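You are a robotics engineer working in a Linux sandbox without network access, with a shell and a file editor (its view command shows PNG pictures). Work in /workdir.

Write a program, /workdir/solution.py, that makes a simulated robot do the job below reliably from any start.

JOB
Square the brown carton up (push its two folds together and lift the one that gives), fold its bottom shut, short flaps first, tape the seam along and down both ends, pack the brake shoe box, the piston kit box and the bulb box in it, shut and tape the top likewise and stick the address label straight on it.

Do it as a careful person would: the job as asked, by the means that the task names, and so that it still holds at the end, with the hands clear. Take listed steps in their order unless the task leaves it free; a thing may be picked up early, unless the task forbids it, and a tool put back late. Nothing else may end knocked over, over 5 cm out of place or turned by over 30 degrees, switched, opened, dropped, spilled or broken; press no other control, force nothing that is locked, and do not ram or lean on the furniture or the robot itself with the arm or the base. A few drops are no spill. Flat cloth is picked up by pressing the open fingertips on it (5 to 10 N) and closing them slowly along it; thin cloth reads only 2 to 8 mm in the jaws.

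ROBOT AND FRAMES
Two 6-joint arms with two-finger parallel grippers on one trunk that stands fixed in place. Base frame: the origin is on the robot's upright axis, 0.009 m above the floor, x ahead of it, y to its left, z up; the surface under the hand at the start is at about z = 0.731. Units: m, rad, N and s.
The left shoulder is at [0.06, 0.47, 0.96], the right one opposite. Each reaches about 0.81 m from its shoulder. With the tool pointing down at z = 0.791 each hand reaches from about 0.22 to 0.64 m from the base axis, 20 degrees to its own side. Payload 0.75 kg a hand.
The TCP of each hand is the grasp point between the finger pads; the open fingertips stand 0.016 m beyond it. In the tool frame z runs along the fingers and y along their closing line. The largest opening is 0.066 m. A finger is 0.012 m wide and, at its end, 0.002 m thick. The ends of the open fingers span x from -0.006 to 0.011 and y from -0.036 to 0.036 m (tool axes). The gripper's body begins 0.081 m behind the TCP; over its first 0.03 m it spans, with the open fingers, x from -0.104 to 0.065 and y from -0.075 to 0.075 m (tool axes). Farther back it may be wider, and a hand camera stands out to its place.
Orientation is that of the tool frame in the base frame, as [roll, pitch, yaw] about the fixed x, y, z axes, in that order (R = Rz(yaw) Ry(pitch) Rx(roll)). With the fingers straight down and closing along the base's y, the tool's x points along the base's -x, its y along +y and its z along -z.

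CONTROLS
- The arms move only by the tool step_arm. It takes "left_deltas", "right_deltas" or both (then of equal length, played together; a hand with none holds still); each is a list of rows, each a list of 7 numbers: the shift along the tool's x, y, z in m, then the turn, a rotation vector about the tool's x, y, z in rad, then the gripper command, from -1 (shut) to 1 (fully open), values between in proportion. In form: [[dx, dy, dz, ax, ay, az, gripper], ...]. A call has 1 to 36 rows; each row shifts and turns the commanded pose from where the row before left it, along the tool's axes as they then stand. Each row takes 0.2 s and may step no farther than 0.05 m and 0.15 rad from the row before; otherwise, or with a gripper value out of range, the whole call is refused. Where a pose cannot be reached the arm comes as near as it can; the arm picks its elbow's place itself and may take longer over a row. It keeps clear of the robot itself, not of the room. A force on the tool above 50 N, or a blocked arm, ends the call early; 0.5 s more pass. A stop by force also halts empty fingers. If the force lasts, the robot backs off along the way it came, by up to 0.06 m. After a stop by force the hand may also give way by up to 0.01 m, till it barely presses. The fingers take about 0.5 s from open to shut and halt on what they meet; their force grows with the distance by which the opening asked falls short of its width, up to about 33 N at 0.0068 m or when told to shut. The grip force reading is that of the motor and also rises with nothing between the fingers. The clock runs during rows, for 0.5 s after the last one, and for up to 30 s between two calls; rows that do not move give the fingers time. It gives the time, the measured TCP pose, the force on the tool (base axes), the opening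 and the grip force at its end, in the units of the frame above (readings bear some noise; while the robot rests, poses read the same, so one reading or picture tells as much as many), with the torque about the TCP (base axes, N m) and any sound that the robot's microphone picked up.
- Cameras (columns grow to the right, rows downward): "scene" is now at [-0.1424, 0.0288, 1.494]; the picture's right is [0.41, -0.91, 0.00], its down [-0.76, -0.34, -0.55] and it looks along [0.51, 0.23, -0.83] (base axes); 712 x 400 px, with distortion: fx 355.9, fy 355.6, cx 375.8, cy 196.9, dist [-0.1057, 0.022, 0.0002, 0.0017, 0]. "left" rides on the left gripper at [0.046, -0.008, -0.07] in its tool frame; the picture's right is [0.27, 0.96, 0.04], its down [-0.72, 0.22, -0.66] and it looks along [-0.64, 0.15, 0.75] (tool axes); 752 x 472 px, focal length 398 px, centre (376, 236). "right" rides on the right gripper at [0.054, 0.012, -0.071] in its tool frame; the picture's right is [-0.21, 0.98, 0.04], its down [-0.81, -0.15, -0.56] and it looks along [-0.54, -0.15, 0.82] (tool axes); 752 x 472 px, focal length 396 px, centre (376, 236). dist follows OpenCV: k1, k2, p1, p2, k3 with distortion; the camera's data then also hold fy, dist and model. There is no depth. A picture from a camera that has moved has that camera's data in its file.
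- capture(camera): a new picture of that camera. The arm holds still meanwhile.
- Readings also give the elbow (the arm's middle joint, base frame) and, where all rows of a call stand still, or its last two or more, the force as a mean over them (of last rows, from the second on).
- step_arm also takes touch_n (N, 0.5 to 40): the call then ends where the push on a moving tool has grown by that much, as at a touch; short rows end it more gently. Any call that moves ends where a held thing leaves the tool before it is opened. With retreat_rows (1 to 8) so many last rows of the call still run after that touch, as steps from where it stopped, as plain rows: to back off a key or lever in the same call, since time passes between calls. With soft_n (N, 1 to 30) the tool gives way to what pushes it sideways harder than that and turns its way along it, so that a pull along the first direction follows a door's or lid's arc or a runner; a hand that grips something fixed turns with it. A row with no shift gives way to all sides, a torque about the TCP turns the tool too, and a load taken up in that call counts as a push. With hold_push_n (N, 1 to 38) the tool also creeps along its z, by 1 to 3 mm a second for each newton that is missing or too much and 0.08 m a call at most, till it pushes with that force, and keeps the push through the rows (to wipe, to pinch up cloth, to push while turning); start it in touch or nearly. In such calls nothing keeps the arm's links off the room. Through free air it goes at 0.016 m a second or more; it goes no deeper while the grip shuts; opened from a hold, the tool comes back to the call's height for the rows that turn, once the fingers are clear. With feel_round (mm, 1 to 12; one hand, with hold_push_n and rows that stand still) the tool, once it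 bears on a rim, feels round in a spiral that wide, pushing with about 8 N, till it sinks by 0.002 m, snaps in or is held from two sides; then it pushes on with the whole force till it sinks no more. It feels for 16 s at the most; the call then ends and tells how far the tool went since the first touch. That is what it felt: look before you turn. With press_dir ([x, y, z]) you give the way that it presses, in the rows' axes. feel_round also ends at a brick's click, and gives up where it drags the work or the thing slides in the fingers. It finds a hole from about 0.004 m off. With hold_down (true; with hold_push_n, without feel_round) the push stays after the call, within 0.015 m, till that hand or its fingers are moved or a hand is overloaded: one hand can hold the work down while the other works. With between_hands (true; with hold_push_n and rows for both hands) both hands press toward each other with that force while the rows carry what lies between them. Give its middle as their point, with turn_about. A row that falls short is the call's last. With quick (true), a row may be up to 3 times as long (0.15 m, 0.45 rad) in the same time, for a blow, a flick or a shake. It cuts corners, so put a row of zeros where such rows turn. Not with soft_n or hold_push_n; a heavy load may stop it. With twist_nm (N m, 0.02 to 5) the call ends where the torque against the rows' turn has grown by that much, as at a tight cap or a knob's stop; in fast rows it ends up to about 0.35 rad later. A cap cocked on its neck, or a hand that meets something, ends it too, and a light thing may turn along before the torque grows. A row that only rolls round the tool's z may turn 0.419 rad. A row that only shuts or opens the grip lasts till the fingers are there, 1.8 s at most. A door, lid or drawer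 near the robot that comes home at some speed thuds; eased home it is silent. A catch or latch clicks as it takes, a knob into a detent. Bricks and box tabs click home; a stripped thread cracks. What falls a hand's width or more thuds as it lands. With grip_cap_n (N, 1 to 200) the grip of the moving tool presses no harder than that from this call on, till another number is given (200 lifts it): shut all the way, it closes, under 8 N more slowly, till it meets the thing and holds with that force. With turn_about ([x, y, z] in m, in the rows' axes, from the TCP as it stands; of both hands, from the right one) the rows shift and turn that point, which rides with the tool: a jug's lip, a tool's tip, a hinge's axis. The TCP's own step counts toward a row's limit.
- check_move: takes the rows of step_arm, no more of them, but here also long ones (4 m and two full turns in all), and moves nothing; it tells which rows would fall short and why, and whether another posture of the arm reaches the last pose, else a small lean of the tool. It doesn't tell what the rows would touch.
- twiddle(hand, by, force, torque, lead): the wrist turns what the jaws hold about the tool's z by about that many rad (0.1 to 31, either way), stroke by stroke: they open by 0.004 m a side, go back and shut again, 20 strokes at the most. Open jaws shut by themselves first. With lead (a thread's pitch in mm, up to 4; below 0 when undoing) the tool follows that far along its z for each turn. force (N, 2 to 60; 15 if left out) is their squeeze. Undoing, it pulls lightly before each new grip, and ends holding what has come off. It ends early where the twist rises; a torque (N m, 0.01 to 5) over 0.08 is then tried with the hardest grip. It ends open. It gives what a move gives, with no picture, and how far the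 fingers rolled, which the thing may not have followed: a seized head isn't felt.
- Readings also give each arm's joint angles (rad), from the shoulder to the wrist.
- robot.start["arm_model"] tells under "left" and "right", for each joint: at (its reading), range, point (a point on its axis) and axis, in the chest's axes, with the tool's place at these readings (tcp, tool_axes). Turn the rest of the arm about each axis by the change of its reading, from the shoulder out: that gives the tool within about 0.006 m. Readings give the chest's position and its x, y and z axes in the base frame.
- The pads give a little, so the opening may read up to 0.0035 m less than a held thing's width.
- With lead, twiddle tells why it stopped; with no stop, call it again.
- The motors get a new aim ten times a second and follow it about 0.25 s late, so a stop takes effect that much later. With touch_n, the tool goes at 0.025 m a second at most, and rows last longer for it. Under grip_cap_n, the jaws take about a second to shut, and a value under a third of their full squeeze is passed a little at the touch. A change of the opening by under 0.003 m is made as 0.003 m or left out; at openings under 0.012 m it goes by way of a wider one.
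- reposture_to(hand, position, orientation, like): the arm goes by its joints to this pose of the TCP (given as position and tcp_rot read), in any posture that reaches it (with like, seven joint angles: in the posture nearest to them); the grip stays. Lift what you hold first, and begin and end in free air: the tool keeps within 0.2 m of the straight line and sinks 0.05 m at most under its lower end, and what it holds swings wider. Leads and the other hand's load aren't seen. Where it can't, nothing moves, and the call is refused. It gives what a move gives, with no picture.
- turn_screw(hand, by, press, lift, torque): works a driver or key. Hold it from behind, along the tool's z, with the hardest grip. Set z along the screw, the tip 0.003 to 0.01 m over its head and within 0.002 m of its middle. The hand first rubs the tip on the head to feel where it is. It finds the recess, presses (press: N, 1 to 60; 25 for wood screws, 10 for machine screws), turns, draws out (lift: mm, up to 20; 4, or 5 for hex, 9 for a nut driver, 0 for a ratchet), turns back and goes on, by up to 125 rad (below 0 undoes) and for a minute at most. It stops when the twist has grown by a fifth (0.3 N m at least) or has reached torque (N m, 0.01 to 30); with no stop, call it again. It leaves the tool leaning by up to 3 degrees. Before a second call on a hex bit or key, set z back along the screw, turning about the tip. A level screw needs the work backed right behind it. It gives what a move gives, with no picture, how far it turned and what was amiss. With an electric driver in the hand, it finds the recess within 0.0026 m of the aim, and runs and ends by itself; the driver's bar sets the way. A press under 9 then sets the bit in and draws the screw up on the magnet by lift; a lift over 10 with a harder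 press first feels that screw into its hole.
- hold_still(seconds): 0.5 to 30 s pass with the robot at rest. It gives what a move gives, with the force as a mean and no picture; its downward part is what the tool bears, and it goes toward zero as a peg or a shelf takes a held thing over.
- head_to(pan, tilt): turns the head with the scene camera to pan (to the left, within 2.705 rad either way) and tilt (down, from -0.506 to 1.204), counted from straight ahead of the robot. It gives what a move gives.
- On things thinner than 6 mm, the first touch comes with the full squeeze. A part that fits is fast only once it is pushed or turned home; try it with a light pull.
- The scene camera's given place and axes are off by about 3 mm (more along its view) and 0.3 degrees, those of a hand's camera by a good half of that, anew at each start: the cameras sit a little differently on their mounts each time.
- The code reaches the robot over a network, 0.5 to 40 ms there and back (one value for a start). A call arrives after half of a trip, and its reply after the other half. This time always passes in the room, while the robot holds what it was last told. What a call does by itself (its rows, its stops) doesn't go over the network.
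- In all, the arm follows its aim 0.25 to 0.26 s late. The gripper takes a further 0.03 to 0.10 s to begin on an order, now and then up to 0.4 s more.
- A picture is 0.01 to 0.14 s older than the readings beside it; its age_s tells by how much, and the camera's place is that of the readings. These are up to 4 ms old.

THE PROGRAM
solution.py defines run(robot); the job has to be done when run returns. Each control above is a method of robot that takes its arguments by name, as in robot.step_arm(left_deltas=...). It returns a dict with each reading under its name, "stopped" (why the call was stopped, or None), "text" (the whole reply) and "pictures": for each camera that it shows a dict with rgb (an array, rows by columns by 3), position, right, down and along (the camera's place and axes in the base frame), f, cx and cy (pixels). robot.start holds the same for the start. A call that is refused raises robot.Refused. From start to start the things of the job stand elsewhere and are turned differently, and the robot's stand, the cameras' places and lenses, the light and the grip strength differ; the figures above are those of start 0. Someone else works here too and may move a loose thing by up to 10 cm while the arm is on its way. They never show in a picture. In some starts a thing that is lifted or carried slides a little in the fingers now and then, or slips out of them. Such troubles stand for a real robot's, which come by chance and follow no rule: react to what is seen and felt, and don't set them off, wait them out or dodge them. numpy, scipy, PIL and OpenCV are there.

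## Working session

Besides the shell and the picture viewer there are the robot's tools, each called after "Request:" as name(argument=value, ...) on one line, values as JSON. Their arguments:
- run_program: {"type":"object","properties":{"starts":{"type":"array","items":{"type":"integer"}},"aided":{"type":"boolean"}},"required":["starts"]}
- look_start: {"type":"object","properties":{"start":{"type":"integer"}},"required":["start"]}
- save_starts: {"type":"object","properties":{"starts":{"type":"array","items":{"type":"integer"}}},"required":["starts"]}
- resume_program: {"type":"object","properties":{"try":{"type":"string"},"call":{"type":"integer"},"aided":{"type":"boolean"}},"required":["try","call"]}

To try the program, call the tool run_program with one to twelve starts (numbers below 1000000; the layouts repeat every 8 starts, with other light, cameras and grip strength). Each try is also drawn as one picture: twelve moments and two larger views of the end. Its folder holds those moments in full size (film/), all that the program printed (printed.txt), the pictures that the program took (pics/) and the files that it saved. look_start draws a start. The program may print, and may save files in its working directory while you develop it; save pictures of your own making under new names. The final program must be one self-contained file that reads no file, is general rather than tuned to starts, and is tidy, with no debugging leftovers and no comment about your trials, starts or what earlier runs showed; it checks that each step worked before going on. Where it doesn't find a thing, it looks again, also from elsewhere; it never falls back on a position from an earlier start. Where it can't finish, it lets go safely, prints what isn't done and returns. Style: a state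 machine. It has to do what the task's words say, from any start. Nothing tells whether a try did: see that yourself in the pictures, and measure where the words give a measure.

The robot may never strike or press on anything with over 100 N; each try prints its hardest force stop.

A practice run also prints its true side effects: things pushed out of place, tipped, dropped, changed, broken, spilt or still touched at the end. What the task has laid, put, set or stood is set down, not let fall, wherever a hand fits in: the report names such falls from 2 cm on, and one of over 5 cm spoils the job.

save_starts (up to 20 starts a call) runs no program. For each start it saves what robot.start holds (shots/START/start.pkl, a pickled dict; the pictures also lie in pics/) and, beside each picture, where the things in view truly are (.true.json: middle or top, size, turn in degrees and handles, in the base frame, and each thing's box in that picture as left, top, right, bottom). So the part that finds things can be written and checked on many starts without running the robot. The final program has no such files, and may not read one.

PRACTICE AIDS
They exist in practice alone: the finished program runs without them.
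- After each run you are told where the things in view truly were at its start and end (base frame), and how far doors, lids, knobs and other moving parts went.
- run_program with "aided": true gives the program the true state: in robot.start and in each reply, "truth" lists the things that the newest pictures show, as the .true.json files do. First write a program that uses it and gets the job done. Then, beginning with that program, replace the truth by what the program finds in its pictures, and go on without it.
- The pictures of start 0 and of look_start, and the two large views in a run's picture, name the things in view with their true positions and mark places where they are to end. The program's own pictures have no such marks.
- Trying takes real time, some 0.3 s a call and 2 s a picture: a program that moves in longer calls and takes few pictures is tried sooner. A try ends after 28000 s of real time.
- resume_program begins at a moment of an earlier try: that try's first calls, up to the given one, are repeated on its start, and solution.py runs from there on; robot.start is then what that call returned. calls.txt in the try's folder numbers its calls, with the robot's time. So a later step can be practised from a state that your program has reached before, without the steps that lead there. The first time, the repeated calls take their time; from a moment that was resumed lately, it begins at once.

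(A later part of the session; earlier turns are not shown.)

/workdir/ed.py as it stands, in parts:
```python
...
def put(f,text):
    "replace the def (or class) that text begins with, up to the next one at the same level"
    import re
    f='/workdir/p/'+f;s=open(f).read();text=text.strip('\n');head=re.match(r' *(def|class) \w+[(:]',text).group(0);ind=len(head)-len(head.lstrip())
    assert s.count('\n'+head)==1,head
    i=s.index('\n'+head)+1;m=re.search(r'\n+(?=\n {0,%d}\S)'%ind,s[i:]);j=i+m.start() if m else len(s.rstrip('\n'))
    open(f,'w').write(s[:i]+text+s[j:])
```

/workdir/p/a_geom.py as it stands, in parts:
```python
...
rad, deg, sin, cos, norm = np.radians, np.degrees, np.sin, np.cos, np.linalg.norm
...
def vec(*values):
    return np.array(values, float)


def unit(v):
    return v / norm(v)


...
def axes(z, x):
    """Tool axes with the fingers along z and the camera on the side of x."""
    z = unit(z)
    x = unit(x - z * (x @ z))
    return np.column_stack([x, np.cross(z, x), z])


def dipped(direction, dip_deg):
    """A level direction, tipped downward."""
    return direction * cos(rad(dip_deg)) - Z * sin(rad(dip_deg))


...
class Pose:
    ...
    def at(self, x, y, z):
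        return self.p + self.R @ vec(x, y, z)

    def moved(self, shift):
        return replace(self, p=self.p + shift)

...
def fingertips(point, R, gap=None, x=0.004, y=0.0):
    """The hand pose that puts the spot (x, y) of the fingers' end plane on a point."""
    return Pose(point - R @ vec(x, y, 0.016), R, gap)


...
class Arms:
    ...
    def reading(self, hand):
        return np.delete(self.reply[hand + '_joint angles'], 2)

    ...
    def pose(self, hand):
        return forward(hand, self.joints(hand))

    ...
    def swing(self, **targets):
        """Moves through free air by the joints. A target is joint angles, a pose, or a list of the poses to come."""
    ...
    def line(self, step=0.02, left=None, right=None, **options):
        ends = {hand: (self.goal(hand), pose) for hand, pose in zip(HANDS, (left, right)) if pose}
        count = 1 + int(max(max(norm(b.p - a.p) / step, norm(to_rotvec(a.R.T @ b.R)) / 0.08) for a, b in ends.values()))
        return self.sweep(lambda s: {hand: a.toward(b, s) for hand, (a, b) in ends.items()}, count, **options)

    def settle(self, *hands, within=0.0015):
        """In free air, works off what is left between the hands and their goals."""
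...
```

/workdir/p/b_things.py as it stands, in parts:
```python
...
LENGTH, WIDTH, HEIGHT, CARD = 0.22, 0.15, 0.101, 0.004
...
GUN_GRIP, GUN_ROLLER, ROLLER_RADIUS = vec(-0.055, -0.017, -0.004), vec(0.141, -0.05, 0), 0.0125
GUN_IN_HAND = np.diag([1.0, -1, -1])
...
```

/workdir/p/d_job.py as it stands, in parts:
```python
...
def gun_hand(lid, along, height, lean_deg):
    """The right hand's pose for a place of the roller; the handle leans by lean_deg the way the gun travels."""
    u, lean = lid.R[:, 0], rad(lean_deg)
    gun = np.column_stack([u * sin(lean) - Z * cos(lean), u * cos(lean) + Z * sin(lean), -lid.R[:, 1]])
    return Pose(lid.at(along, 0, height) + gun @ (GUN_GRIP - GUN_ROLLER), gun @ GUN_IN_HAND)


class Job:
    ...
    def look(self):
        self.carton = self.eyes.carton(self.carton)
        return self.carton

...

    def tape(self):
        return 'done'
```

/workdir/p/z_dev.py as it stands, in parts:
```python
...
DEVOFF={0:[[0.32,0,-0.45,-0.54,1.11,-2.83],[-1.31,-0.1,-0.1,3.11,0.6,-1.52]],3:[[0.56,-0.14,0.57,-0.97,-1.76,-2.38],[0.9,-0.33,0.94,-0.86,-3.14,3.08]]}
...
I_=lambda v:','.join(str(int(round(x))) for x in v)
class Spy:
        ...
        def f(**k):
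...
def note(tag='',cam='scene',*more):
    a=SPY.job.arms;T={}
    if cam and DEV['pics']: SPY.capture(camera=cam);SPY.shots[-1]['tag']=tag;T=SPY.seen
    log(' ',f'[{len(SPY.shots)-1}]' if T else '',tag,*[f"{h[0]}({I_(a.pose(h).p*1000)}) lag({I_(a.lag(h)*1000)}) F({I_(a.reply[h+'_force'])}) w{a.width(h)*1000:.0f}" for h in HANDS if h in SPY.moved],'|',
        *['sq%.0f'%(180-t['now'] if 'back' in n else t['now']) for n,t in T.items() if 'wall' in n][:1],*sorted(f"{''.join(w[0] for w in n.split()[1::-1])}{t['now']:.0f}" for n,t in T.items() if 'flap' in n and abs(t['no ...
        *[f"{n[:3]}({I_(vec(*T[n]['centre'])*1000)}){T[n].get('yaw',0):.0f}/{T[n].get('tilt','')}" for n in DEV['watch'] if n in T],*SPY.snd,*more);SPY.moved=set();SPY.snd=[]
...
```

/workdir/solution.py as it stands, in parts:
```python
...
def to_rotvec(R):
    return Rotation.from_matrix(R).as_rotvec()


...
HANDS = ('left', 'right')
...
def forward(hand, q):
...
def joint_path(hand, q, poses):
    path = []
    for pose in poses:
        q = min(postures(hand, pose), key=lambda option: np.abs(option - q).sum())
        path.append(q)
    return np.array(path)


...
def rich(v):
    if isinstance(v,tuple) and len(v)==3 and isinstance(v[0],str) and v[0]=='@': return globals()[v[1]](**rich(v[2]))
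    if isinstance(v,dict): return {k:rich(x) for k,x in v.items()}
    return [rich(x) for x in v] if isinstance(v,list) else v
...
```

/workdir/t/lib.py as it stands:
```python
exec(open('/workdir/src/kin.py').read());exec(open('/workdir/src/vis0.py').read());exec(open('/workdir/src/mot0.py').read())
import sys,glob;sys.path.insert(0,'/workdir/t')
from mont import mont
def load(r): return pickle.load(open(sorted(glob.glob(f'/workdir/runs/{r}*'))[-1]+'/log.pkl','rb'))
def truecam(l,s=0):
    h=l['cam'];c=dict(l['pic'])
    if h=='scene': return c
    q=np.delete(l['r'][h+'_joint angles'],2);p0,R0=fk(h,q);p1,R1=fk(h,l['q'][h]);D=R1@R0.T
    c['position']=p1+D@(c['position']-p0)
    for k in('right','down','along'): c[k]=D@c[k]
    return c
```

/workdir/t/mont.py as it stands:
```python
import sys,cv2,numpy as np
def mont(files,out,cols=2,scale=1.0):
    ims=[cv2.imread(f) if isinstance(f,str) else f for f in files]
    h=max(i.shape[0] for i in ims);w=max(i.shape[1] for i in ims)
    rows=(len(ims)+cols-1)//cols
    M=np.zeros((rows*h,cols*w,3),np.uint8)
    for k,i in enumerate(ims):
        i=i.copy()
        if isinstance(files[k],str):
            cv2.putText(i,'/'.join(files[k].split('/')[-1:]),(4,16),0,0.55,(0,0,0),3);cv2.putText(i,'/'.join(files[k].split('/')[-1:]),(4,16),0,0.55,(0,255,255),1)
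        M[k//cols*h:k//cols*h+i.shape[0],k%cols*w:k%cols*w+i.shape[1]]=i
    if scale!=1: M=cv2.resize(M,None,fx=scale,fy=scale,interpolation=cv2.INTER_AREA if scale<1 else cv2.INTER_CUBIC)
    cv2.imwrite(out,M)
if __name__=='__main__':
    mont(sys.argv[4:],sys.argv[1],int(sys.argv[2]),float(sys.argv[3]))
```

```bash
cd /workdir && cat t/dry2.py && cat L && cat t/v.py && cat ed.py && ./L 051 | tail -30 && ls exp t src && ls runs | tail -5
```

```text
# offline kinematic dry run of solution.py (dev build). dry2.py [START]
import sys,os,json,pickle,glob,numpy as np
ns={'__name__':'sol'};import types;m=types.ModuleType('sol');sys.modules['sol']=m;ns=m.__dict__
exec(compile(open('/workdir/solution.py').read(),'/workdir/solution.py','exec'),ns);from sol import *
class Mock:
    class Refused(Exception): pass
    def __init__(s,st):
        s.start=pickle.load(open(f'/workdir/shots/{st}/start.pkl','rb'));s.truth=[t for f in glob.glob(f'/workdir/shots/{st}/pics/*.true.json') for t in json.load(open(f))['things']]
        for p in s.start['pictures'].values(): p['rgb']=p['rgb'][:2,:2]
        if DEV['saved']: s.start.update(pickle.load(open('/tmp/reply.pkl','rb')));s.truth=[]
        s.q={h:np.delete(s.start[h+'_joint angles'],2) for h in HANDS};s.g={h:s.start[h+'_gripper_width'] for h in HANDS};s.cmd=None;s.said=set()
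        s.cmd={h:forward(h,s.q[h]) for h in HANDS}
        if DEV['saved']: s.cmd=rich(pickle.loads(base64.b64decode(DEV['saved']))[1])['sent']
    def rep(s):
        r=dict(s.start,stopped=None,text='time_s',truth=s.truth);a=m.SPY.job.arms
        for h in HANDS: r[h+'_joint angles']=list(np.insert(a.aim[h]-a.offset[h],2,0));r[h+'_gripper_width']=s.g[h]
        return r
    def step_arm(s,**k):
        for h in HANDS:
            rows=k.get(h+'_deltas',[]);assert len(rows)<=36;bad=None
            for i,r in enumerate(rows):
                r=np.array(r);P=s.cmd[h];P=s.cmd[h]=Pose(P.at(*r[:3]),P.R@from_rotvec(r[3:6]));q=joint_path(h,s.q[h],[P])[0]
                if joint_room(q)<0.02 or np.abs(q-s.q[h]).max()>0.4 or (spare_reach(h,P)<0.012 and m.SPY.n>3): bad=(i,deg(q).round(),round(spare_reach(h,P),3))
                s.q[h]=q;s.g[h]=0.033*(r[6]+1)
            if bad: print(m.SPY.job.state,'call',m.SPY.n+1,h,'limit/jump',*bad)
        if '-v' in sys.argv: print(m.SPY.job.state,m.SPY.n+1,*[f'{h[0]} {I_(deg(s.q[h]))}' for h in HANDS if h+'_deltas' in k])
        return s.rep()
    def __getattr__(s,n): return lambda **k:s.rep()
real=Eyes.carton
def ideal(s,guess=None):
    j=m.SPY.job;st=j.state
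    if st=='square': return real(s)
    if st=='stand': return Carton(vec(0.433,-0.03,0.811),guess.R,rad(83),OPEN,OPEN)
    p,yaw=j.pack_place() if st in('spread','pack','shift') else j.work_place()
    up={'fold_short':[0,70,0,70],'fold_long':[0,73,0,73],'press_flaps':[0,86,38,86],'spread':[0]*4,'pack':[0]*4,'shift':[0]*4}.get(st,[90]*4)
    return Carton(p+Z*(0.0525 if j.upright else 0.1265),turn(Z,yaw),np.pi/2,rad(up),SHUT if j.upright else OPEN)
Eyes.carton=ideal
os.makedirs('/tmp/dry',exist_ok=True);os.chdir('/tmp/dry')
if os.path.exists('log.txt'): os.remove('log.txt')
run(Mock(3));t=open('log.txt').read();print(t[-700:] if 'Error' in t or 'Trouble' in t else 'dry ok',m.SPY.n)
#!/bin/bash
cat $(ls -d /workdir/runs/${1}* | tail -1)/log.txt
# view shots of the newest (or given) run: v.py [run] sel crop scale cols
import sys,glob,pickle,os,cv2,numpy as np,argparse
sys.path.insert(0,'/workdir/t')
from mont import mont
ap=argparse.ArgumentParser();ap.add_argument('-r');ap.add_argument('-i');ap.add_argument('-c');ap.add_argument('-s',type=float,default=1);ap.add_argument('-n',type=int,default=3);ap.add_argument('-l',action='store_true');ap.add_argument('-cam')
a=ap.parse_args()
run=sorted(glob.glob('/workdir/runs/*'+(a.r or '')+'*'),key=os.path.getmtime)[-1]
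if a.l and os.path.exists(run+'/log.txt'): print(open(run+'/log.txt').read())
L=list(enumerate(pickle.load(open(run+'/log.pkl','rb'))))
if a.cam: L=[l for l in L if l[1]['cam'] in a.cam]
if a.i: L=eval(f'L[{a.i}]') if ':' in a.i else [L[int(i)] for i in a.i.split(',')]
ims=[];size=None
for k,l in L:
    im=l['pic']['rgb'];im=(cv2.imdecode(im,1) if im.ndim==1 else im)[...,::-1].copy()
    if a.c:
        x,y,w,h=map(int,a.c.split(','))
        if l['cam']=='scene': im=im[y:y+h,x:x+w]
        size=(int(w*a.s),int(h*a.s))
    s=a.s if size is None else min(size[0]/im.shape[1],size[1]/im.shape[0])
    im=cv2.resize(im,None,fx=s,fy=s,interpolation=cv2.INTER_CUBIC if s>1 else cv2.INTER_AREA)
    for c,t in(((0,0,0),3),((0,255,255),1)): cv2.putText(im,f"{k} c{l.get('n')} {l['tag']}",(3,14),0,0.45,c,t)
    ims.append(im)
mont(ims,'/workdir/t/a.png',a.n)
def ed(f,*pairs):
    f='/workdir/p/'+f;s=open(f).read()
    for a,b in zip(pairs[::2],pairs[1::2]):
        assert s.count(a)==1,(s.count(a),a);s=s.replace(a,b)
    open(f,'w').write(s)
def put(f,text):
    "replace the def (or class) that text begins with, up to the next one at the same level"
    import re
    f='/workdir/p/'+f;s=open(f).read();text=text.strip('\n');head=re.match(r' *(def|class) \w+[(:]',text).group(0);ind=len(head)-len(head.lstrip())
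    assert s.count('\n'+head)==1,head
    i=s.index('\n'+head)+1;m=re.search(r'\n+(?=\n {0,%d}\S)'%ind,s[i:]);j=i+m.start() if m else len(s.rstrip('\n'))
    open(f,'w').write(s[:i]+text+s[j:])
  [0] look | sq81 bro(438,-22,735)-87/0
  [1]  l(423,90,839) lag(-3,-6,0) F(-12,18,8) w44 r(438,-168,845) lag(-5,9,-1) F(-9,-14,6) w43 | sq81 bro(441,-22,735)-87/0
  [2]  l(395,90,928) lag(-5,-6,6) F(7,5,-7) w43 r(407,-169,935) lag(-4,10,5) F(8,-7,-6) w43 | sq82 bro(412,-26,824)-87/1
  [3]  l(328,33,914) lag(2,-3,5) F(-7,13,3) w43 r(498,-173,920) lag(-10,12,0) F(-3,-8,3) w43 | sq88 bro(326,-131,898)-52/90
  [4]  l(327,32,874) lag(3,-2,-3) F(-10,16,11) w42 r(499,-171,878) lag(-11,11,-7) F(-8,-8,9) w44 | sq88 bro(326,-132,859)-52/90
  [5]  l(310,57,869) lag(-1,-2,2) F(2,-6,-7) w43 r(508,-187,870) lag(0,1,1) F(-13,-1,5) w43 | sq89 bro(325,-132,859)-52/90
== 1 fold_short call 42 t=76
  [6] look l(293,78,990) lag(2,-1,1) F(4,-7,-5) w43 r(523,-211,983) lag(-1,4,8) F(2,1,-5) w43 | sq89 bro(325,-132,859)-52/90
  [7] 0 l(321,22,963) lag(-1,0,0) F(-4,10,-1) w0 r(477,-177,963) lag(-1,0,-1) F(16,4,0) w0 | sq89 bro(325,-132,859)-52/90
  [8] 35 l(335,1,957) lag(1,0,-1) F(-8,13,0) w0 r(466,-162,960) lag(-6,7,-4) F(17,0,2) w0 | sq88 bl32 br24 bro(325,-132,859)-52/90
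  [9] 55 l(342,-10,947) lag(3,2,-1) F(-10,14,0) w0 r(457,-153,953) lag(-6,6,-6) F(16,1,1) w0 | sq88 bl54 br44 bro(324,-132,859)-52/90
  [10] 70 l(346,-15,938) lag(4,2,-2) F(-9,12,3) w0 r(453,-148,945) lag(-7,5,-8) F(15,2,4) w0 | sq88 bl68 br57 bro(324,-132,859)-52/90
  [11] 100 l(350,-21,920) lag(3,4,-6) F(-7,11,3) w0 r(447,-140,927) lag(-5,1,-12) F(10,2,3) w0 | sq88 bl94 br86 bro(324,-132,859)-52/90
  [12] 142 l(347,-14,892) lag(1,5,-4) F(-7,9,1) w0 r(447,-141,901) lag(0,-6,-13) F(8,5,1) w0 | sq88 bl139 br122 bro(325,-132,859)-52/90
  [13] 65 l(347,-8,946) lag(0,1,3) F(6,-10,0) w0 r(449,-146,958) lag(0,-2,-9) F(-2,-1,-4) w0 | sq87 bl91 br63 bro(323,-130,859)-52/90
  [14] look l(330,442,1064) lag(0,8,-4) F(8,-2,3) w0 r(299,-555,1063) lag(1,5,-3) F(8,-2,4) w0 | bro(323,-130,859)-52/90
== 2 fold_long call 63 t=103
  [15] look | bro(323,-130,859)-52/90
  [16] held l(385,38,966) lag(1,1,1) F(0,1,0) w3 r(388,-61,901) lag(1,-4,-3) F(0,2,7) w66 | sq89 bl103 br95 tb2 bro(327,-137,860)-51/90
  [17] 44 l(359,13,955) lag(-5,1,-4) F(0,9,4) w4 | sq88 bb38 bl105 br96 tf2 bro(326,-138,859)-51/90
== 3 press_flaps call 80 t=143
  [18] look l(327,450,1065) lag(3,0,-5) F(0,-1,-6) w30 r(301,-554,1056) lag(-1,4,4) F(7,-2,1) w66 | bro(334,-144,859)-48/90
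  [19] touch l(406,-22,968) lag(-5,-3,-2) F(-3,10,2) w0 r(304,-127,968) lag(0,-1,-1) F(-7,-7,-1) w0 | sq90 bb35 bl86 br84 tf3 bro(333,-145,859)-48/90
  [20] flat l(396,-33,938) lag(-11,-4,-9) F(3,3,9) w0 r(343,-90,932) lag(-1,-4,-7) F(-5,-7,8) w0 | sq90 bb81 bf79 bl89 tb6 bro(338,-141,859)-48/90
  [21] open l(377,-51,936) lag(-9,-3,-9) F(-4,12,3) w50 r(343,-90,926) lag(-1,-4,-6) F(1,-2,7) w0 | sq90 bb90 bf88 bl90 tb6 bro(338,-141,859)-48/90
  [22] pressed l(374,-55,932) lag(-10,-1,-25) F(-8,24,13) w49 | sq90 bb90 bf90 bl90 tb5 tf2 bro(337,-142,859)-48/90
== 4 take_gun call 94 t=167
  [23] look r(301,-554,1056) lag(-1,4,4) F(2,0,-5) w0 | sq90 bb90 bf90 bl90 br90 tf6 bro(333,-146,859)-48/90
  [24] grip r(459,-358,760) lag(-4,-1,-2) F(-3,-1,5) w22 | sq90 bb90 bf90 bl90 tf6 bro(333,-146,859)-48/90
== 5 tape call 107 t=190
exp:
e1.py
e2.py
e3.py
e4.py
e5.py
e5b.py
e5c.py
e6.py
e7.py
e8.py
e9.py
f1.py
f2.py
f3.py
f4.py
f5.py
f6.py
f7.py
f8.py
f9.py
g1.py
g2.py
g3.py
g4.py
g5.py
g6.py
g7.py
h1.py

src:
kin.py
mot0.py
vis0.py

t:
a.png
b.png
cal1.py
cal2.py
dry.py
dry2.py
h.py
h2.py
h3.py
hand.py
lay.py
lib.py
mont.py
p1.py
p2.py
p3.py
p4.py
v.py
z.py
047_start3
048_start3
049_start3
050_start3
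051_start3
```

```bash
cd /workdir && cat t/hand.py && ls -t exp | head -3 && cat exp/$(ls -t exp | head -1)
```

```text
exec(open('/workdir/t/lib.py').read())
import itertools
def hand_parts(op):
    P={}
    for s in (1,-1):
        V=[]
        for z,x0,x1,t in((16,-2,10,2),(-30,-17,24,20),(-52,-25,30,24),(-79,-17,24,24)):
            V+=[(x,s*(op*500+y),z) for x in(x0,x1) for y in(0,t)]
        P['f+' if s>0 else 'f-']=np.array(V)/1000
    bx=lambda lo,hi: slab(np.zeros(3),np.eye(3),lo,hi)/1000
    P['rail']=bx((-17,-75,-104),(24,75,-79));P['cam']=bx((24,-18,-95),(65,22,-73));P['wrist']=bx((-38,-27,-215),(27,27,-95))
    P['block']=np.array([(x,y,z) for x,z in((-100,-98),(-117,-126),(-74,-146),(-60,-120),(-38,-120),(-38,-140)) for y in(-25,25)])/1000
    return P
from scipy.spatial import ConvexHull
def dense(V,step=0.004):
    H=ConvexHull(V);out=[]
    for a,b,c in V[H.simplices]:
        n=int(max(np.linalg.norm(b-a),np.linalg.norm(c-a),np.linalg.norm(c-b))/step)+1
        out+=[a+(b-a)*i/n+(c-a)*j/n for i in range(n+1) for j in range(n+1-i)]
    out=np.array(out);_,i=np.unique(np.round(out/step*2).astype(int),axis=0,return_index=True);return np.vstack([V,out[i]])
_c={}
def hand_pts(pose,op):
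    k=round(op,3)
    if k not in _c: _c[k]={n:dense(V) for n,V in hand_parts(op).items()}
    return {n:pose[0]+V@pose[1].T for n,V in _c[k].items()}
def sdf(B,P):
    c=B.mean(0);E=np.array([B[4]-B[0],B[2]-B[0],B[1]-B[0]]);n=np.linalg.norm(E,axis=1);q=np.abs((P-c)@(E/n[:,None]).T)-n/2
    return (np.linalg.norm(np.maximum(q,0),axis=1)+np.minimum(q.max(1),0)).min()
def panels(c,u,ang):
    w=np.cross(Z,u);P=carton_parts(c-w*0.075-Z*0.0505,np.column_stack([u,w,Z]),np.pi/2,top=rad(ang))
    return {n+k:P[3*i+j] for i,n in enumerate('NRFL') for k,j in(('wall',0),('flap',2))}
def margin(h,P):
    best=-99
    for f in(0,1):
        q=ik(h,*P,f)
        if q is not None: best=max(best,np.degrees(min((q-QLO).min(),(QHI-q).min())))
    return best
def pathmargin(h,Ps):
    out=[]
    for f in(0,1):
        Q=[ik(h,*P,f) for P in Ps]
        if any(q is None for q in Q): return [-99,-99]
        Q=np.unwrap(np.array(Q),axis=0);out.append(int(np.degrees(min((Q-QLO).min(),(QHI-Q).min(),np.abs(Q[:,4]).min()))))
    return out
def seg(a,b,n=12): return a+(b-a)*np.linspace(0,1,n)[:,None]
def arm_pts(h,P,op):
    q=ik(h,*P)
    if q is None: return None
    p,R,e,w=fk(h,q,True);H=np.vstack(list(hand_pts(P,op).values()))[::9]
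    X=np.vstack([seg(SH[h],e),seg(e,w),H]);r=np.r_[np.full(12,0.045),np.linspace(0.045,0.032,12),np.zeros(len(H))]
    return X,r
def gun_pts(c,t,lean):
    l=rad(lean);x=-Z*np.cos(l)-t*np.sin(l);y=-t*np.cos(l)+Z*np.sin(l);R=np.column_stack([x,y,np.cross(x,y)])
    P=[(0.033+0.0545*np.cos(a),0.008+0.0545*np.sin(a),z) for a in np.arange(0,6.3,0.4) for z in(-0.029,0.029)]+[(x,y,z) for x in np.arange(-0.153,-0.02,0.015) for y in(-0.03,-0.004) for z in(-0.015,0.015)]+[(0.141-0.14*s,-0.06+0.02*s,z) for s in np.linspace(0,1,8) for z in(-0.029,0.029)]
    P=c+(np.array(P)-ROLLER)@R.T;return P,np.zeros(len(P))
def gap(a,b):
    from scipy.spatial.distance import cdist
    return (cdist(a[0],b[0])-a[1][:,None]-b[1][None]).min()
def deck(a):
    q=np.c_[a[0][:,0]-0.17,a[0][:,2]-0.85];return (np.linalg.norm(np.maximum(q,0),axis=1)+np.minimum(q.max(1),0)-a[1])[6:].min()
def reach(h,P): return 0.606-np.linalg.norm(P[0]-P[1][:,2]*L3-SH[h])
g7.py
g6.py
g5.py
START=3
WATCH=['brown carton']
def main(b):
    b.g['left']=0.75;b.g['right']=-1
    u=rz(rad(-79))[:,0];w=np.cross(Z,u);c=A(0.3785,-0.088,0.9115)
    def G(a,z,lean): return dict(right=gun_pose(c+u*a/1000+Z*z/1000,-u,lean))
    def S(tag):
        b.snap(tag);p,R=b.pose('right');d=p+R@G2T@(ROLLER-GRIP)-c
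        log('     roller',(A(d@u,d@w,d[2])*1000).round(),'tq',b.r['right_wrist_torque'])
    def M(*a): b.line(**G(*a),v=0.005,free=False,hold=0)
    b.joints(right=rad(A(25,-14,135,-90,50,10)));b.joints(**G(150,30,-25))
    b.line(**G(140,-45,-30));b.fine(**G(140,-45,-30))
    M(120,-45,-30);M(120,18,-30);M(102,8,-28);M(70,8,-20);S('top')
    p,R=b.pose('left');b.line(left=(p+Z*0.03-u*0.03,R));S('left off')
    b.joints(left=(A(0.4,0.42,1.05),DOWN))
    M(0,8,10);S('top');M(-100,8,40);S('top')
    M(-131,8,42);S('corner');M(-128,-4,46);S('corner');M(-122,-15,50);S('wall');M(-122,-45,51);S('wall')
    M(-122,-45,40);S('cut');M(-130,-45,25);S('cut');M(-150,-45,15);S('cut');M(-170,0,15);S('off');M(-170,80,15);S('off')
    b.joints(left=view('left',c-u*0.11-Z*0.03,frame(u*0.5-Z,w),0.33));b.shot('left')
```

```bash
cd /workdir && cat > /tmp/e.py <<'E'
from ed import *
put('d_job.py','''
    def tape(self):
        arms, carton = self.arms, self.look()
        lid, u, w = carton.lid(), carton.R[:, 0], carton.R[:, 1]
        end = LENGTH / 2 + CARD + ROLLER_RADIUS

        def roll(along, height, lean_deg, step=0.005, rest=0):
            arms.line(step, right=gun_hand(lid, along, height, lean_deg), rest=rest)
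            r = arms.pose('right'); d = lid.R.T @ (r.p + r.R @ GUN_IN_HAND @ (GUN_ROLLER - GUN_GRIP) - lid.p)  #D
            note(f'{along*1000:.0f},{height*1000:.0f},{lean_deg}', 'scene', 'roller', I_(d * 1000))  #D

        def hold(up):
            away = -u * cos(rad(70)) + w * sin(rad(70))
            return fingertips(lid.at(-0.085, 0.058, up), axes(dipped(-away, 55), np.cross(Z, away)), 0)

        first = gun_hand(lid, end + 0.03, 0.03, -25)
        arms.swing(right=[first, gun_hand(lid, end, -0.045, -30), gun_hand(lid, 0, 0, 10), gun_hand(lid, -end, -0.045, 52)])
        roll(end + 0.015, -0.048, -30, 0.015)
        arms.settle('right')
        roll(end - 0.007, -0.048, -30, rest=8)
        roll(end - 0.006, 0.018, -30)
        roll(end - 0.024, 0.007, -28)
        roll(0.07, 0.005, -20)
        arms.line(0.01, left=arms.pose('left').moved(Z * 0.04 - u * 0.01))
        arms.swing(left=hold(0.03))
        arms.line(0.005, left=hold(-0.012))
        note('hold')  #D
        roll(0, 0.007, 5)
        roll(-0.1, 0.007, 35)
        roll(-end - 0.004, 0.007, 44)
        roll(-end - 0.002, -0.004, 48)
        roll(-end + 0.006, -0.015, 52)
        roll(-end + 0.006, -0.045, 52)
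        roll(-end + 0.006, -0.045, 40)
        roll(-end - 0.002, -0.045, 25)
        roll(-end - 0.025, -0.045, 15)
        roll(-end - 0.045, 0.08, 15, 0.01)
        return 'done'
''')
E
PYTHONPATH=. python3 /tmp/e.py && ./mk2 -r 051 -i 5 && python3 t/dry2.py -v
```

```text
resume 051_start3 call 107 tape
tape 108 r 10,-4,123,-34,-33,51
tape 109 r 11,10,130,-24,-49,43
tape 111 r 15,7,131,-19,-48,40
tape 113 r 14,-3,126,-25,-35,47
tape 115 r 19,-2,128,-17,-36,39
tape 117 r 30,-5,127,1,-32,17
tape 119 l 62,32,66,-7,55,21
tape 120 l 39,44,48,36,90,1
tape 121 l 39,46,54,36,84,-3
tape 123 r 58,1,116,49,-36,-48
tape 125 r 72,12,104,63,-46,-75
tape 126 r 81,25,85,73,-51,-100
tape 128 r 85,35,72,78,-54,-115
tape 130 r 85,37,71,77,-55,-117
tape 132 r 86,39,72,75,-56,-118
tape 134 r 86,42,73,73,-57,-113
tape 136 r 83,33,82,71,-55,-99
tape 138 r 80,26,90,68,-53,-82
tape 140 r 79,24,92,68,-52,-72
tape 142 r 81,20,73,85,-48,-100
dry ok 143
```

Request:
resume_program(try="051_start3", call=107, aided=true)

```text
start 3: the program ran to its end; ended at 255 s after 40 calls; force stops 0; side effects: pa carton back bottom is still touched; pa gun is still touched; picture: runs/052_start3/film.png
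truly, at the start (base frame, m): brown carton middle [0.428, 0.043, 0.735], turned -87.0 degrees; brake shoe box middle [0.302, 0.265, 0.755], turned -77.0 degrees; brown carton inside top [0.383, 0.041, 0.811], turned -87.0 degrees; piston kit box middle [0.388, 0.317, 0.757], turned -77.0 degrees; bulb box middle [0.465, 0.276, 0.753], turned -92.0 degrees; address label middle [0.573, 0.283, 0.808], turned -82.0 degrees; label feeder middle [0.598, 0.287, 0.77], turned -82.0 degrees; brown carton left bottom flap middle [0.341, 0.074, 0.741], turned to 0.0 degrees (shut 90.0, open 0.0); brown carton front bottom flap middle [0.339, 0.038, 0.735], turned to 0.0 degrees (shut 90.0, open 0.0); brown carton back bottom flap middle [0.348, -0.111, 0.744], turned to 0.0 degrees (shut 90.0, open 0.0); brown carton left wall middle [0.426, 0.078, 0.741], turned to 2.0 degrees (shut 90.0, open 0.0); brown carton back wall middle [0.436, -0.106, 0.744], turned to 178.0 degrees (shut 90.0, open 0.0); brown carton left top flap middle [0.511, 0.083, 0.741], turned to 0.0 degrees (shut 90.0, open 0.0); brown carton front top flap middle [0.517, 0.048, 0.735], turned to 0.0 degrees (shut 90.0, open 0.0); brown carton back top flap middle [0.525, -0.101, 0.744], turned to 0.0 degrees (shut 90.0, open 0.0)
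truly, at the end (base frame, m): brown carton middle [0.333, -0.146, 0.859], turned -48.0 degrees; brake shoe box middle [0.302, 0.265, 0.755], turned -77.0 degrees; brown carton inside top [0.39, -0.094, 0.904], turned -48.0 degrees; piston kit box middle [0.388, 0.317, 0.757], turned -77.0 degrees; bulb box middle [0.465, 0.276, 0.753], turned -92.0 degrees; address label middle [0.573, 0.283, 0.808], turned -82.0 degrees; brown carton left bottom flap middle [0.34, -0.04, 0.906], turned to 89.7 degrees (shut 90.0, open 0.0); red tape gun middle [0.271, 0.028, 1.148], turned -36.0 degrees; brown carton back bottom flap middle [0.419, -0.068, 0.91], turned to 90.0 degrees (shut 90.0, open 0.0); brown carton left wall middle [0.315, -0.011, 0.859], turned to 89.7 degrees (shut 90.0, open 0.0); brown carton back wall middle [0.447, -0.042, 0.859], turned to 90.3 degrees (shut 90.0, open 0.0); brown carton front bottom flap middle [0.356, -0.125, 0.933], turned to 53.3 degrees (shut 90.0, open 0.0); brown carton left top flap middle [0.315, -0.011, 0.774], turned to 0.0 degrees (shut 90.0, open 0.0); brown carton right bottom flap middle [0.44, -0.148, 0.906], turned to 89.7 degrees (shut 90.0, open 0.0); brown carton back top flap middle [0.447, -0.043, 0.771], turned to 0.6 degrees (shut 90.0, open 0.0); brown carton front top flap middle [0.336, -0.143, 0.77], turned to 6.2 degrees (shut 90.0, open 0.0)
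truly, parts that move: brown carton left bottom flap turns from 90 (shut) to 0 (open) degrees: 0 at the start, 0 to 138.9 on the way, 89.7 at the end; brown carton front bottom flap turns from 90 (shut) to 0 (open) degrees: 0 at the start, 0 to 90.3 on the way, 53.3 at the end; brown carton back bottom flap turns from 90 (shut) to 0 (open) degrees: 0 at the start, 0 to 90.1 on the way, 90 at the end; brown carton left wall turns from 90 (shut) to 0 (open) degrees: 2 at the start, 2 to 90.5 on the way, 89.7 at the end; brown carton back wall turns from 90 (shut) to 0 (open) degrees: 178 at the start, 89.5 to 178 on the way, 90.3 at the end; brown carton left top flap turns from 90 (shut) to 0 (open) degrees: 0 at the start, 0 to 0 on the way, 0 at the end; brown carton front top flap turns from 90 (shut) to 0 (open) degrees: 0 at the start, 0 to 6.5 on the way, 6.2 at the end; brown carton back top flap turns from 90 (shut) to 0 (open) degrees: 0 at the start, -0.1 to 5.9 on the way, 0.6 at the end
```

```bash
cd /workdir && ./L && python3 t/v.py -c 270,40,280,280 -n 6 -s 0.9
```

```text
== 0 tape call 107 t=190
  [0] look | sq90 bb90 bf90 bl90 br90 tf6 bro(333,-146,859)-48/90
  [1] 142,-48,-30 r(570,-290,1012) lag(3,-1,5) F(2,0,-1) w22 | sq90 bb90 bf90 bl90 br90 tf6 bro(333,-146,859)-48/90 roller 137,-5,-50
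  [2] 120,-48,-30 r(559,-279,1018) lag(-1,4,-1) F(12,-1,-10) w22 | sq90 bb90 bf90 bl90 br90 tf6 bro(333,-146,859)-48/90 roller 128,-1,-50
  [3] 120,18,-30 r(557,-278,1083) lag(2,3,0) F(1,0,-12) w22 | sq90 bb90 bf90 bl90 br90 tf6 bro(333,-146,859)-48/90 roller 121,-3,18
  [4] 103,7,-28 r(540,-259,1079) lag(3,1,-3) F(11,2,-5) w22 | sq90 bb90 bf90 bl90 br90 tf6 bro(333,-146,859)-48/90 roller 100,-1,12
  [5] 70,5,-20 r(503,-219,1094) lag(2,3,-4) F(10,2,-6) w22 | sq90 bb90 bf90 bl90 br90 tf6 bro(333,-146,859)-48/90 roller 69,-2,10
  [6] hold l(385,12,926) lag(-1,2,-14) F(3,2,18) w0 | sq90 bb90 bf87 bl90 br90 tf6 bro(333,-146,859)-48/90 rip
  [7] 0,7,5 r(400,-107,1127) lag(4,4,-11) F(-2,-2,-7) w22 | sq90 bb90 bf82 bl90 br90 tf6 bro(333,-146,859)-48/90 roller -3,-2,18
  [8] -100,7,35 r(263,43,1112) lag(6,3,-14) F(-2,-9,-3) w22 | sq90 bb90 bf81 bl90 br90 tf6 bro(333,-146,859)-48/90 snap roller -109,-3,18
  [9] -130,7,44 r(226,86,1094) lag(4,3,-12) F(0,-10,-4) w22 | sq90 bb90 bf53 bl90 br90 tf6 bro(333,-146,859)-48/90 rip roller -137,-3,15
  [10] -128,-4,48 r(219,93,1076) lag(5,2,-13) F(0,-8,-2) w22 | sq90 bb90 bf53 bl90 br90 tf6 bro(333,-146,859)-48/90 roller -136,-2,4
  [11] -120,-15,52 r(218,96,1056) lag(5,2,-13) F(1,0,0) w22 | sq90 bb90 bf53 bl90 br90 tf6 bro(333,-146,859)-48/90 roller -128,-1,-7
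  [12] -120,-45,52 r(217,99,1026) lag(5,-1,-13) F(1,2,0) w22 | sq90 bb90 bf53 bl90 br90 tf6 bro(333,-146,859)-48/90 roller -130,0,-37
  [13] -120,-45,40 r(239,74,1041) lag(6,-1,-3) F(1,11,-9) w22 | sq90 bb90 bf53 bl90 br90 tf6 bro(333,-146,859)-48/90 roller -129,-2,-44
  [14] -128,-45,25 r(261,44,1067) lag(10,-1,-8) F(-1,12,-7) w22 | sq90 bb90 bf65 bl90 br90 tf6 bro(333,-146,859)-48/90 roller -142,-4,-38
  [15] -152,-45,15 r(272,35,1073) lag(7,0,-9) F(1,12,-6) w22 | sq90 bb90 bf65 bl90 br90 tf6 bro(333,-146,859)-48/90 roller -159,-3,-37
  [16] -172,80,15 r(260,47,1194) lag(6,3,-5) F(1,2,-10) w22 | sq90 bb90 bf53 bl90 br90 tf6 bro(333,-146,859)-48/90 roller -177,-4,84
== 1 done call 147 t=255
```

View /workdir/t/a.png

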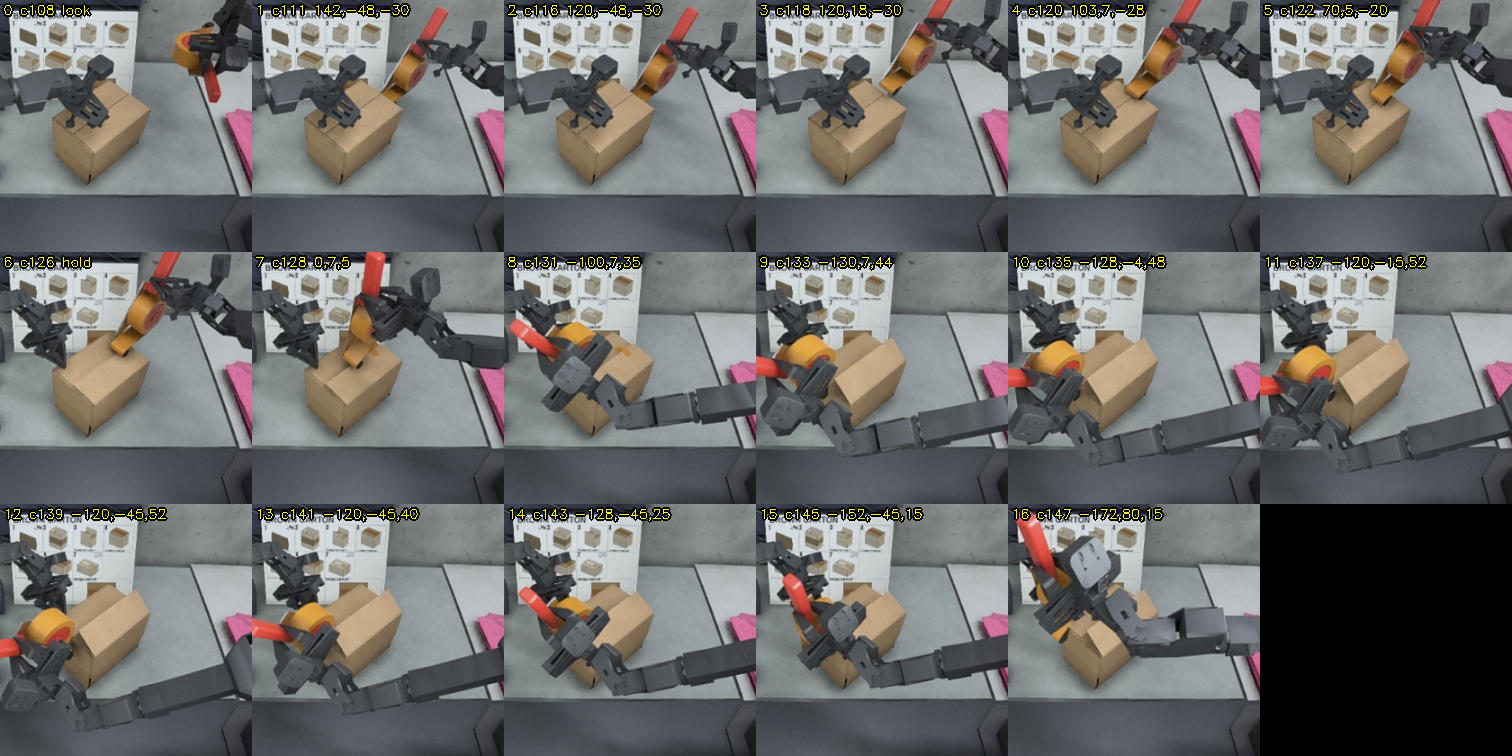

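```bash
cd /workdir && cat > /tmp/k.py <<'E'
import sys,types,pickle,glob,numpy as np
m=types.ModuleType('sol');sys.modules['sol']=m;exec(compile(open('/workdir/solution.py').read(),'s','exec'),m.__dict__);from sol import *
def jac(h,q):
    a=forward(h,q);J=[]
    for d in np.eye(6)*1e-6:
        b=forward(h,q+d);J.append(np.r_[b.p-a.p,to_rotvec(b.R@a.R.T)]/1e-6)
    return np.array(J).T
E=[];T=[]
for r in ('048','050','051','052'):
    S,tr=pickle.load(open(glob.glob(f'runs/{r}*')[0]+'/saves.pkl','rb'))
    for st,n,blob,rep in S:
        a=rich(pickle.loads(blob)[1])
        for h in HANDS:
            q=np.delete(rep[h+'_joint angles'],2);qc=joint_path(h,q,[a['sent'][h]])[0]
            E.append(qc-q);T.append(-jac(h,q).T@np.r_[rep[h+'_force'],rep[h+'_wrist_torque']])
E=np.array(E);T=np.array(T)
for j in range(6):
    k=np.polyfit(E[:,j],T[:,j],1);print(j,k.round(2),np.corrcoef(E[:,j],T[:,j])[0,1].round(2),E[:,j].std().round(4),T[:,j].std().round(2))
E
python3 /tmp/k.py; head -c 1500 runs/052_start3/calls.txt; grep -n "stiff\|KP\|K=" src/mot0.py | head
```

```text
0 [-8.38  0.25] -0.24 0.012 0.42
1 [151.44   1.81] 0.87 0.0182 3.18
2 [102.85   0.97] 0.67 0.0129 1.98
3 [ 0.87 -0.06] 0.03 0.0135 0.43
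4 [41.21  0.23] 0.28 0.0073 1.08
5 [ 1.12 -0.03] 0.42 0.0134 0.04
1 1.1 s head_to
2 1.1 s capture
3 6.7 s step_arm
4 8.4 s step_arm
5 9.3 s step_arm
6 10.3 s step_arm
7 11.2 s step_arm
8 12.6 s step_arm
9 13.5 s step_arm
10 14.6 s step_arm
11 15.8 s step_arm
12 16.9 s step_arm
13 18.2 s step_arm
14 19.6 s step_arm
15 20.7 s step_arm
16 22.6 s step_arm
17 22.7 s capture
18 30.4 s step_arm
19 30.5 s capture
20 32.0 s step_arm
21 34.8 s step_arm
22 39.5 s step_arm
23 39.5 s capture
24 44.5 s step_arm
25 47.2 s step_arm
26 47.2 s capture
27 53.6 s step_arm
28 56.3 s step_arm
29 57.2 s step_arm
30 58.1 s step_arm
31 59.1 s step_arm
32 61.0 s step_arm
33 61.0 s capture
34 63.4 s step_arm
35 63.4 s capture
36 68.6 s step_arm
37 68.6 s capture
38 71.0 s step_arm
39 71.0 s capture
40 73.4 s step_arm
41 73.4 s capture
42 75.6 s step_arm
43 75.6 s capture
44 79.2 s step_arm
45 80.5 s step_arm
46 81.5 s step_arm
47 82.8 s step_arm
48 82.8 s capture
49 85.0 s step_arm
50 85.0 s capture
51 87.0 s step_arm
52 87.0 s capture
53 89.0 s step_arm
54 89.0 s capture
55 91.3 s step_arm
56 91.4 s capture
57 94.1 s step_arm
58 94.2 s capture
59 97.3 s step_arm
60 97.3 s capture
61 99.3 s step_arm
62 103.2 s step_arm
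63 103.3 s capture
64 103.3 s capture
65 107.5 s step_arm
66 108.9 s step_arm
67 110.6 s step_arm
68 111.6 s step_arm
69 114.7 s step_arm
70 118.0 s step_arm
71 118.1 s capture
72 121.0 s step_arm
73 121.0 s capture
74 124.8 s step_arm
75 128.9 s step_arm
76 131.5 s step_arm
77 134.2 s step_arm
78 135.8 s step_arm
79 137.3 s step_arm
80 142.7 s step_ar86:PARK={'left':(A(0.35,0.45,1.08),DOWN),'right':(A(0.3,-0.55,1.08),DOWN)}
```

```bash
cd /workdir && cat > p/y_dev_exp.py <<'E'
def ident(self):
    a=self.arms;P=vec(0.31,-0.27,0.7327);D=[]
    for h,o in zip(HANDS,DEVOFF[3]): a.offset[h]=rad(o);a.aim[h]+=rad(o)
    for z,x in((-Z,-Y),(dipped(Y,68),-X),(dipped(-X,68),-X),(dipped(unit(Y-X),65),-Y),(dipped(-Y,70),-X)):
        R=axes(z,x);f=lambda d:fingertips(P+d,R,0)
        a.swing(right=f(Z*0.06));a.line(right=f(Z*0.01))
        for d in[(0,0,6),(0,0,-6),(0,0,-10),(8,0,-10),(-8,0,-10),(0,8,-10),(0,-8,-10),(0,0,-10),(0,0,-4),(0,0,10)]:
            a.line(0.004,right=f(vec(*d)/1000),rest=5);q=a.reading('right')
            D.append((q,joint_path('right',q,[a.sent['right']])[0],a.reply['right_force'],a.reply['right_wrist_torque'],a.reply['text']))
        a.line(right=f(Z*0.06))
    pickle.dump(D,open('id.pkl','wb'));return 'done'
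Job.ident=ident
E
./mk2 -state ident && python3 t/dry2.py
```

```text
dry ok 65
```

Request:
run_program(starts=[3])

```text
start 3: the program ran to its end; ended at 132 s after 65 calls; force stops 9, the hardest at 58 N; side effects: none; picture: runs/053_start3/film.png
truly, at the start (base frame, m): brown carton middle [0.428, 0.043, 0.735], turned -87.0 degrees; brake shoe box middle [0.302, 0.265, 0.755], turned -77.0 degrees; brown carton inside top [0.383, 0.041, 0.811], turned -87.0 degrees; piston kit box middle [0.388, 0.317, 0.757], turned -77.0 degrees; bulb box middle [0.465, 0.276, 0.753], turned -92.0 degrees; address label middle [0.573, 0.283, 0.808], turned -82.0 degrees; label feeder middle [0.598, 0.287, 0.77], turned -82.0 degrees; brown carton left bottom flap middle [0.341, 0.074, 0.741], turned to 0.0 degrees (shut 90.0, open 0.0); brown carton front bottom flap middle [0.339, 0.038, 0.735], turned to 0.0 degrees (shut 90.0, open 0.0); brown carton back bottom flap middle [0.348, -0.111, 0.744], turned to 0.0 degrees (shut 90.0, open 0.0); brown carton left wall middle [0.426, 0.078, 0.741], turned to 2.0 degrees (shut 90.0, open 0.0); brown carton back wall middle [0.436, -0.106, 0.744], turned to 178.0 degrees (shut 90.0, open 0.0); brown carton left top flap middle [0.511, 0.083, 0.741], turned to 0.0 degrees (shut 90.0, open 0.0); brown carton front top flap middle [0.517, 0.048, 0.735], turned to 0.0 degrees (shut 90.0, open 0.0); brown carton back top flap middle [0.525, -0.101, 0.744], turned to 0.0 degrees (shut 90.0, open 0.0)
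truly, at the end (base frame, m): brown carton middle [0.428, 0.043, 0.735], turned -87.0 degrees; brake shoe box middle [0.302, 0.265, 0.755], turned -77.0 degrees; brown carton inside top [0.383, 0.041, 0.811], turned -87.0 degrees; piston kit box middle [0.388, 0.317, 0.757], turned -77.0 degrees; bulb box middle [0.465, 0.276, 0.753], turned -92.0 degrees; address label middle [0.573, 0.283, 0.808], turned -82.0 degrees; brown carton right bottom flap middle [0.354, -0.146, 0.737], turned to -0.0 degrees (shut 90.0, open 0.0); brown carton back bottom flap middle [0.348, -0.111, 0.744], turned to 0.0 degrees (shut 90.0, open 0.0); brown carton back wall middle [0.436, -0.106, 0.744], turned to 178.0 degrees (shut 90.0, open 0.0); red tape gun middle [0.512, -0.348, 0.762], turned -6.0 degrees; brown carton back top flap middle [0.525, -0.101, 0.744], turned to 0.0 degrees (shut 90.0, open 0.0); brown carton front bottom flap middle [0.339, 0.038, 0.735], turned to 0.0 degrees (shut 90.0, open 0.0); label feeder middle [0.598, 0.287, 0.77], turned -82.0 degrees; brown carton left bottom flap middle [0.341, 0.074, 0.741], turned to 0.0 degrees (shut 90.0, open 0.0); brown carton left wall middle [0.426, 0.078, 0.741], turned to 2.0 degrees (shut 90.0, open 0.0); brown carton left top flap middle [0.511, 0.083, 0.741], turned to 0.0 degrees (shut 90.0, open 0.0)
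truly, parts that move: brown carton left bottom flap turns from 90 (shut) to 0 (open) degrees: 0 at the start, 0 to 0 on the way, 0 at the end; brown carton front bottom flap turns from 90 (shut) to 0 (open) degrees: 0 at the start, 0 to 0 on the way, 0 at the end; brown carton back bottom flap turns from 90 (shut) to 0 (open) degrees: 0 at the start, 0 to 0 on the way, 0 at the end; brown carton left wall turns from 90 (shut) to 0 (open) degrees: 2 at the start, 2 to 2 on the way, 2 at the end; brown carton back wall turns from 90 (shut) to 0 (open) degrees: 178 at the start, 178 to 178 on the way, 178 at the end; brown carton left top flap turns from 90 (shut) to 0 (open) degrees: 0 at the start, 0 to 0 on the way, 0 at the end; brown carton front top flap turns from 90 (shut) to 0 (open) degrees: 0 at the start, 0 to 0 on the way, 0 at the end; brown carton back top flap turns from 90 (shut) to 0 (open) degrees: 0 at the start, 0 to 0 on the way, 0 at the end
```

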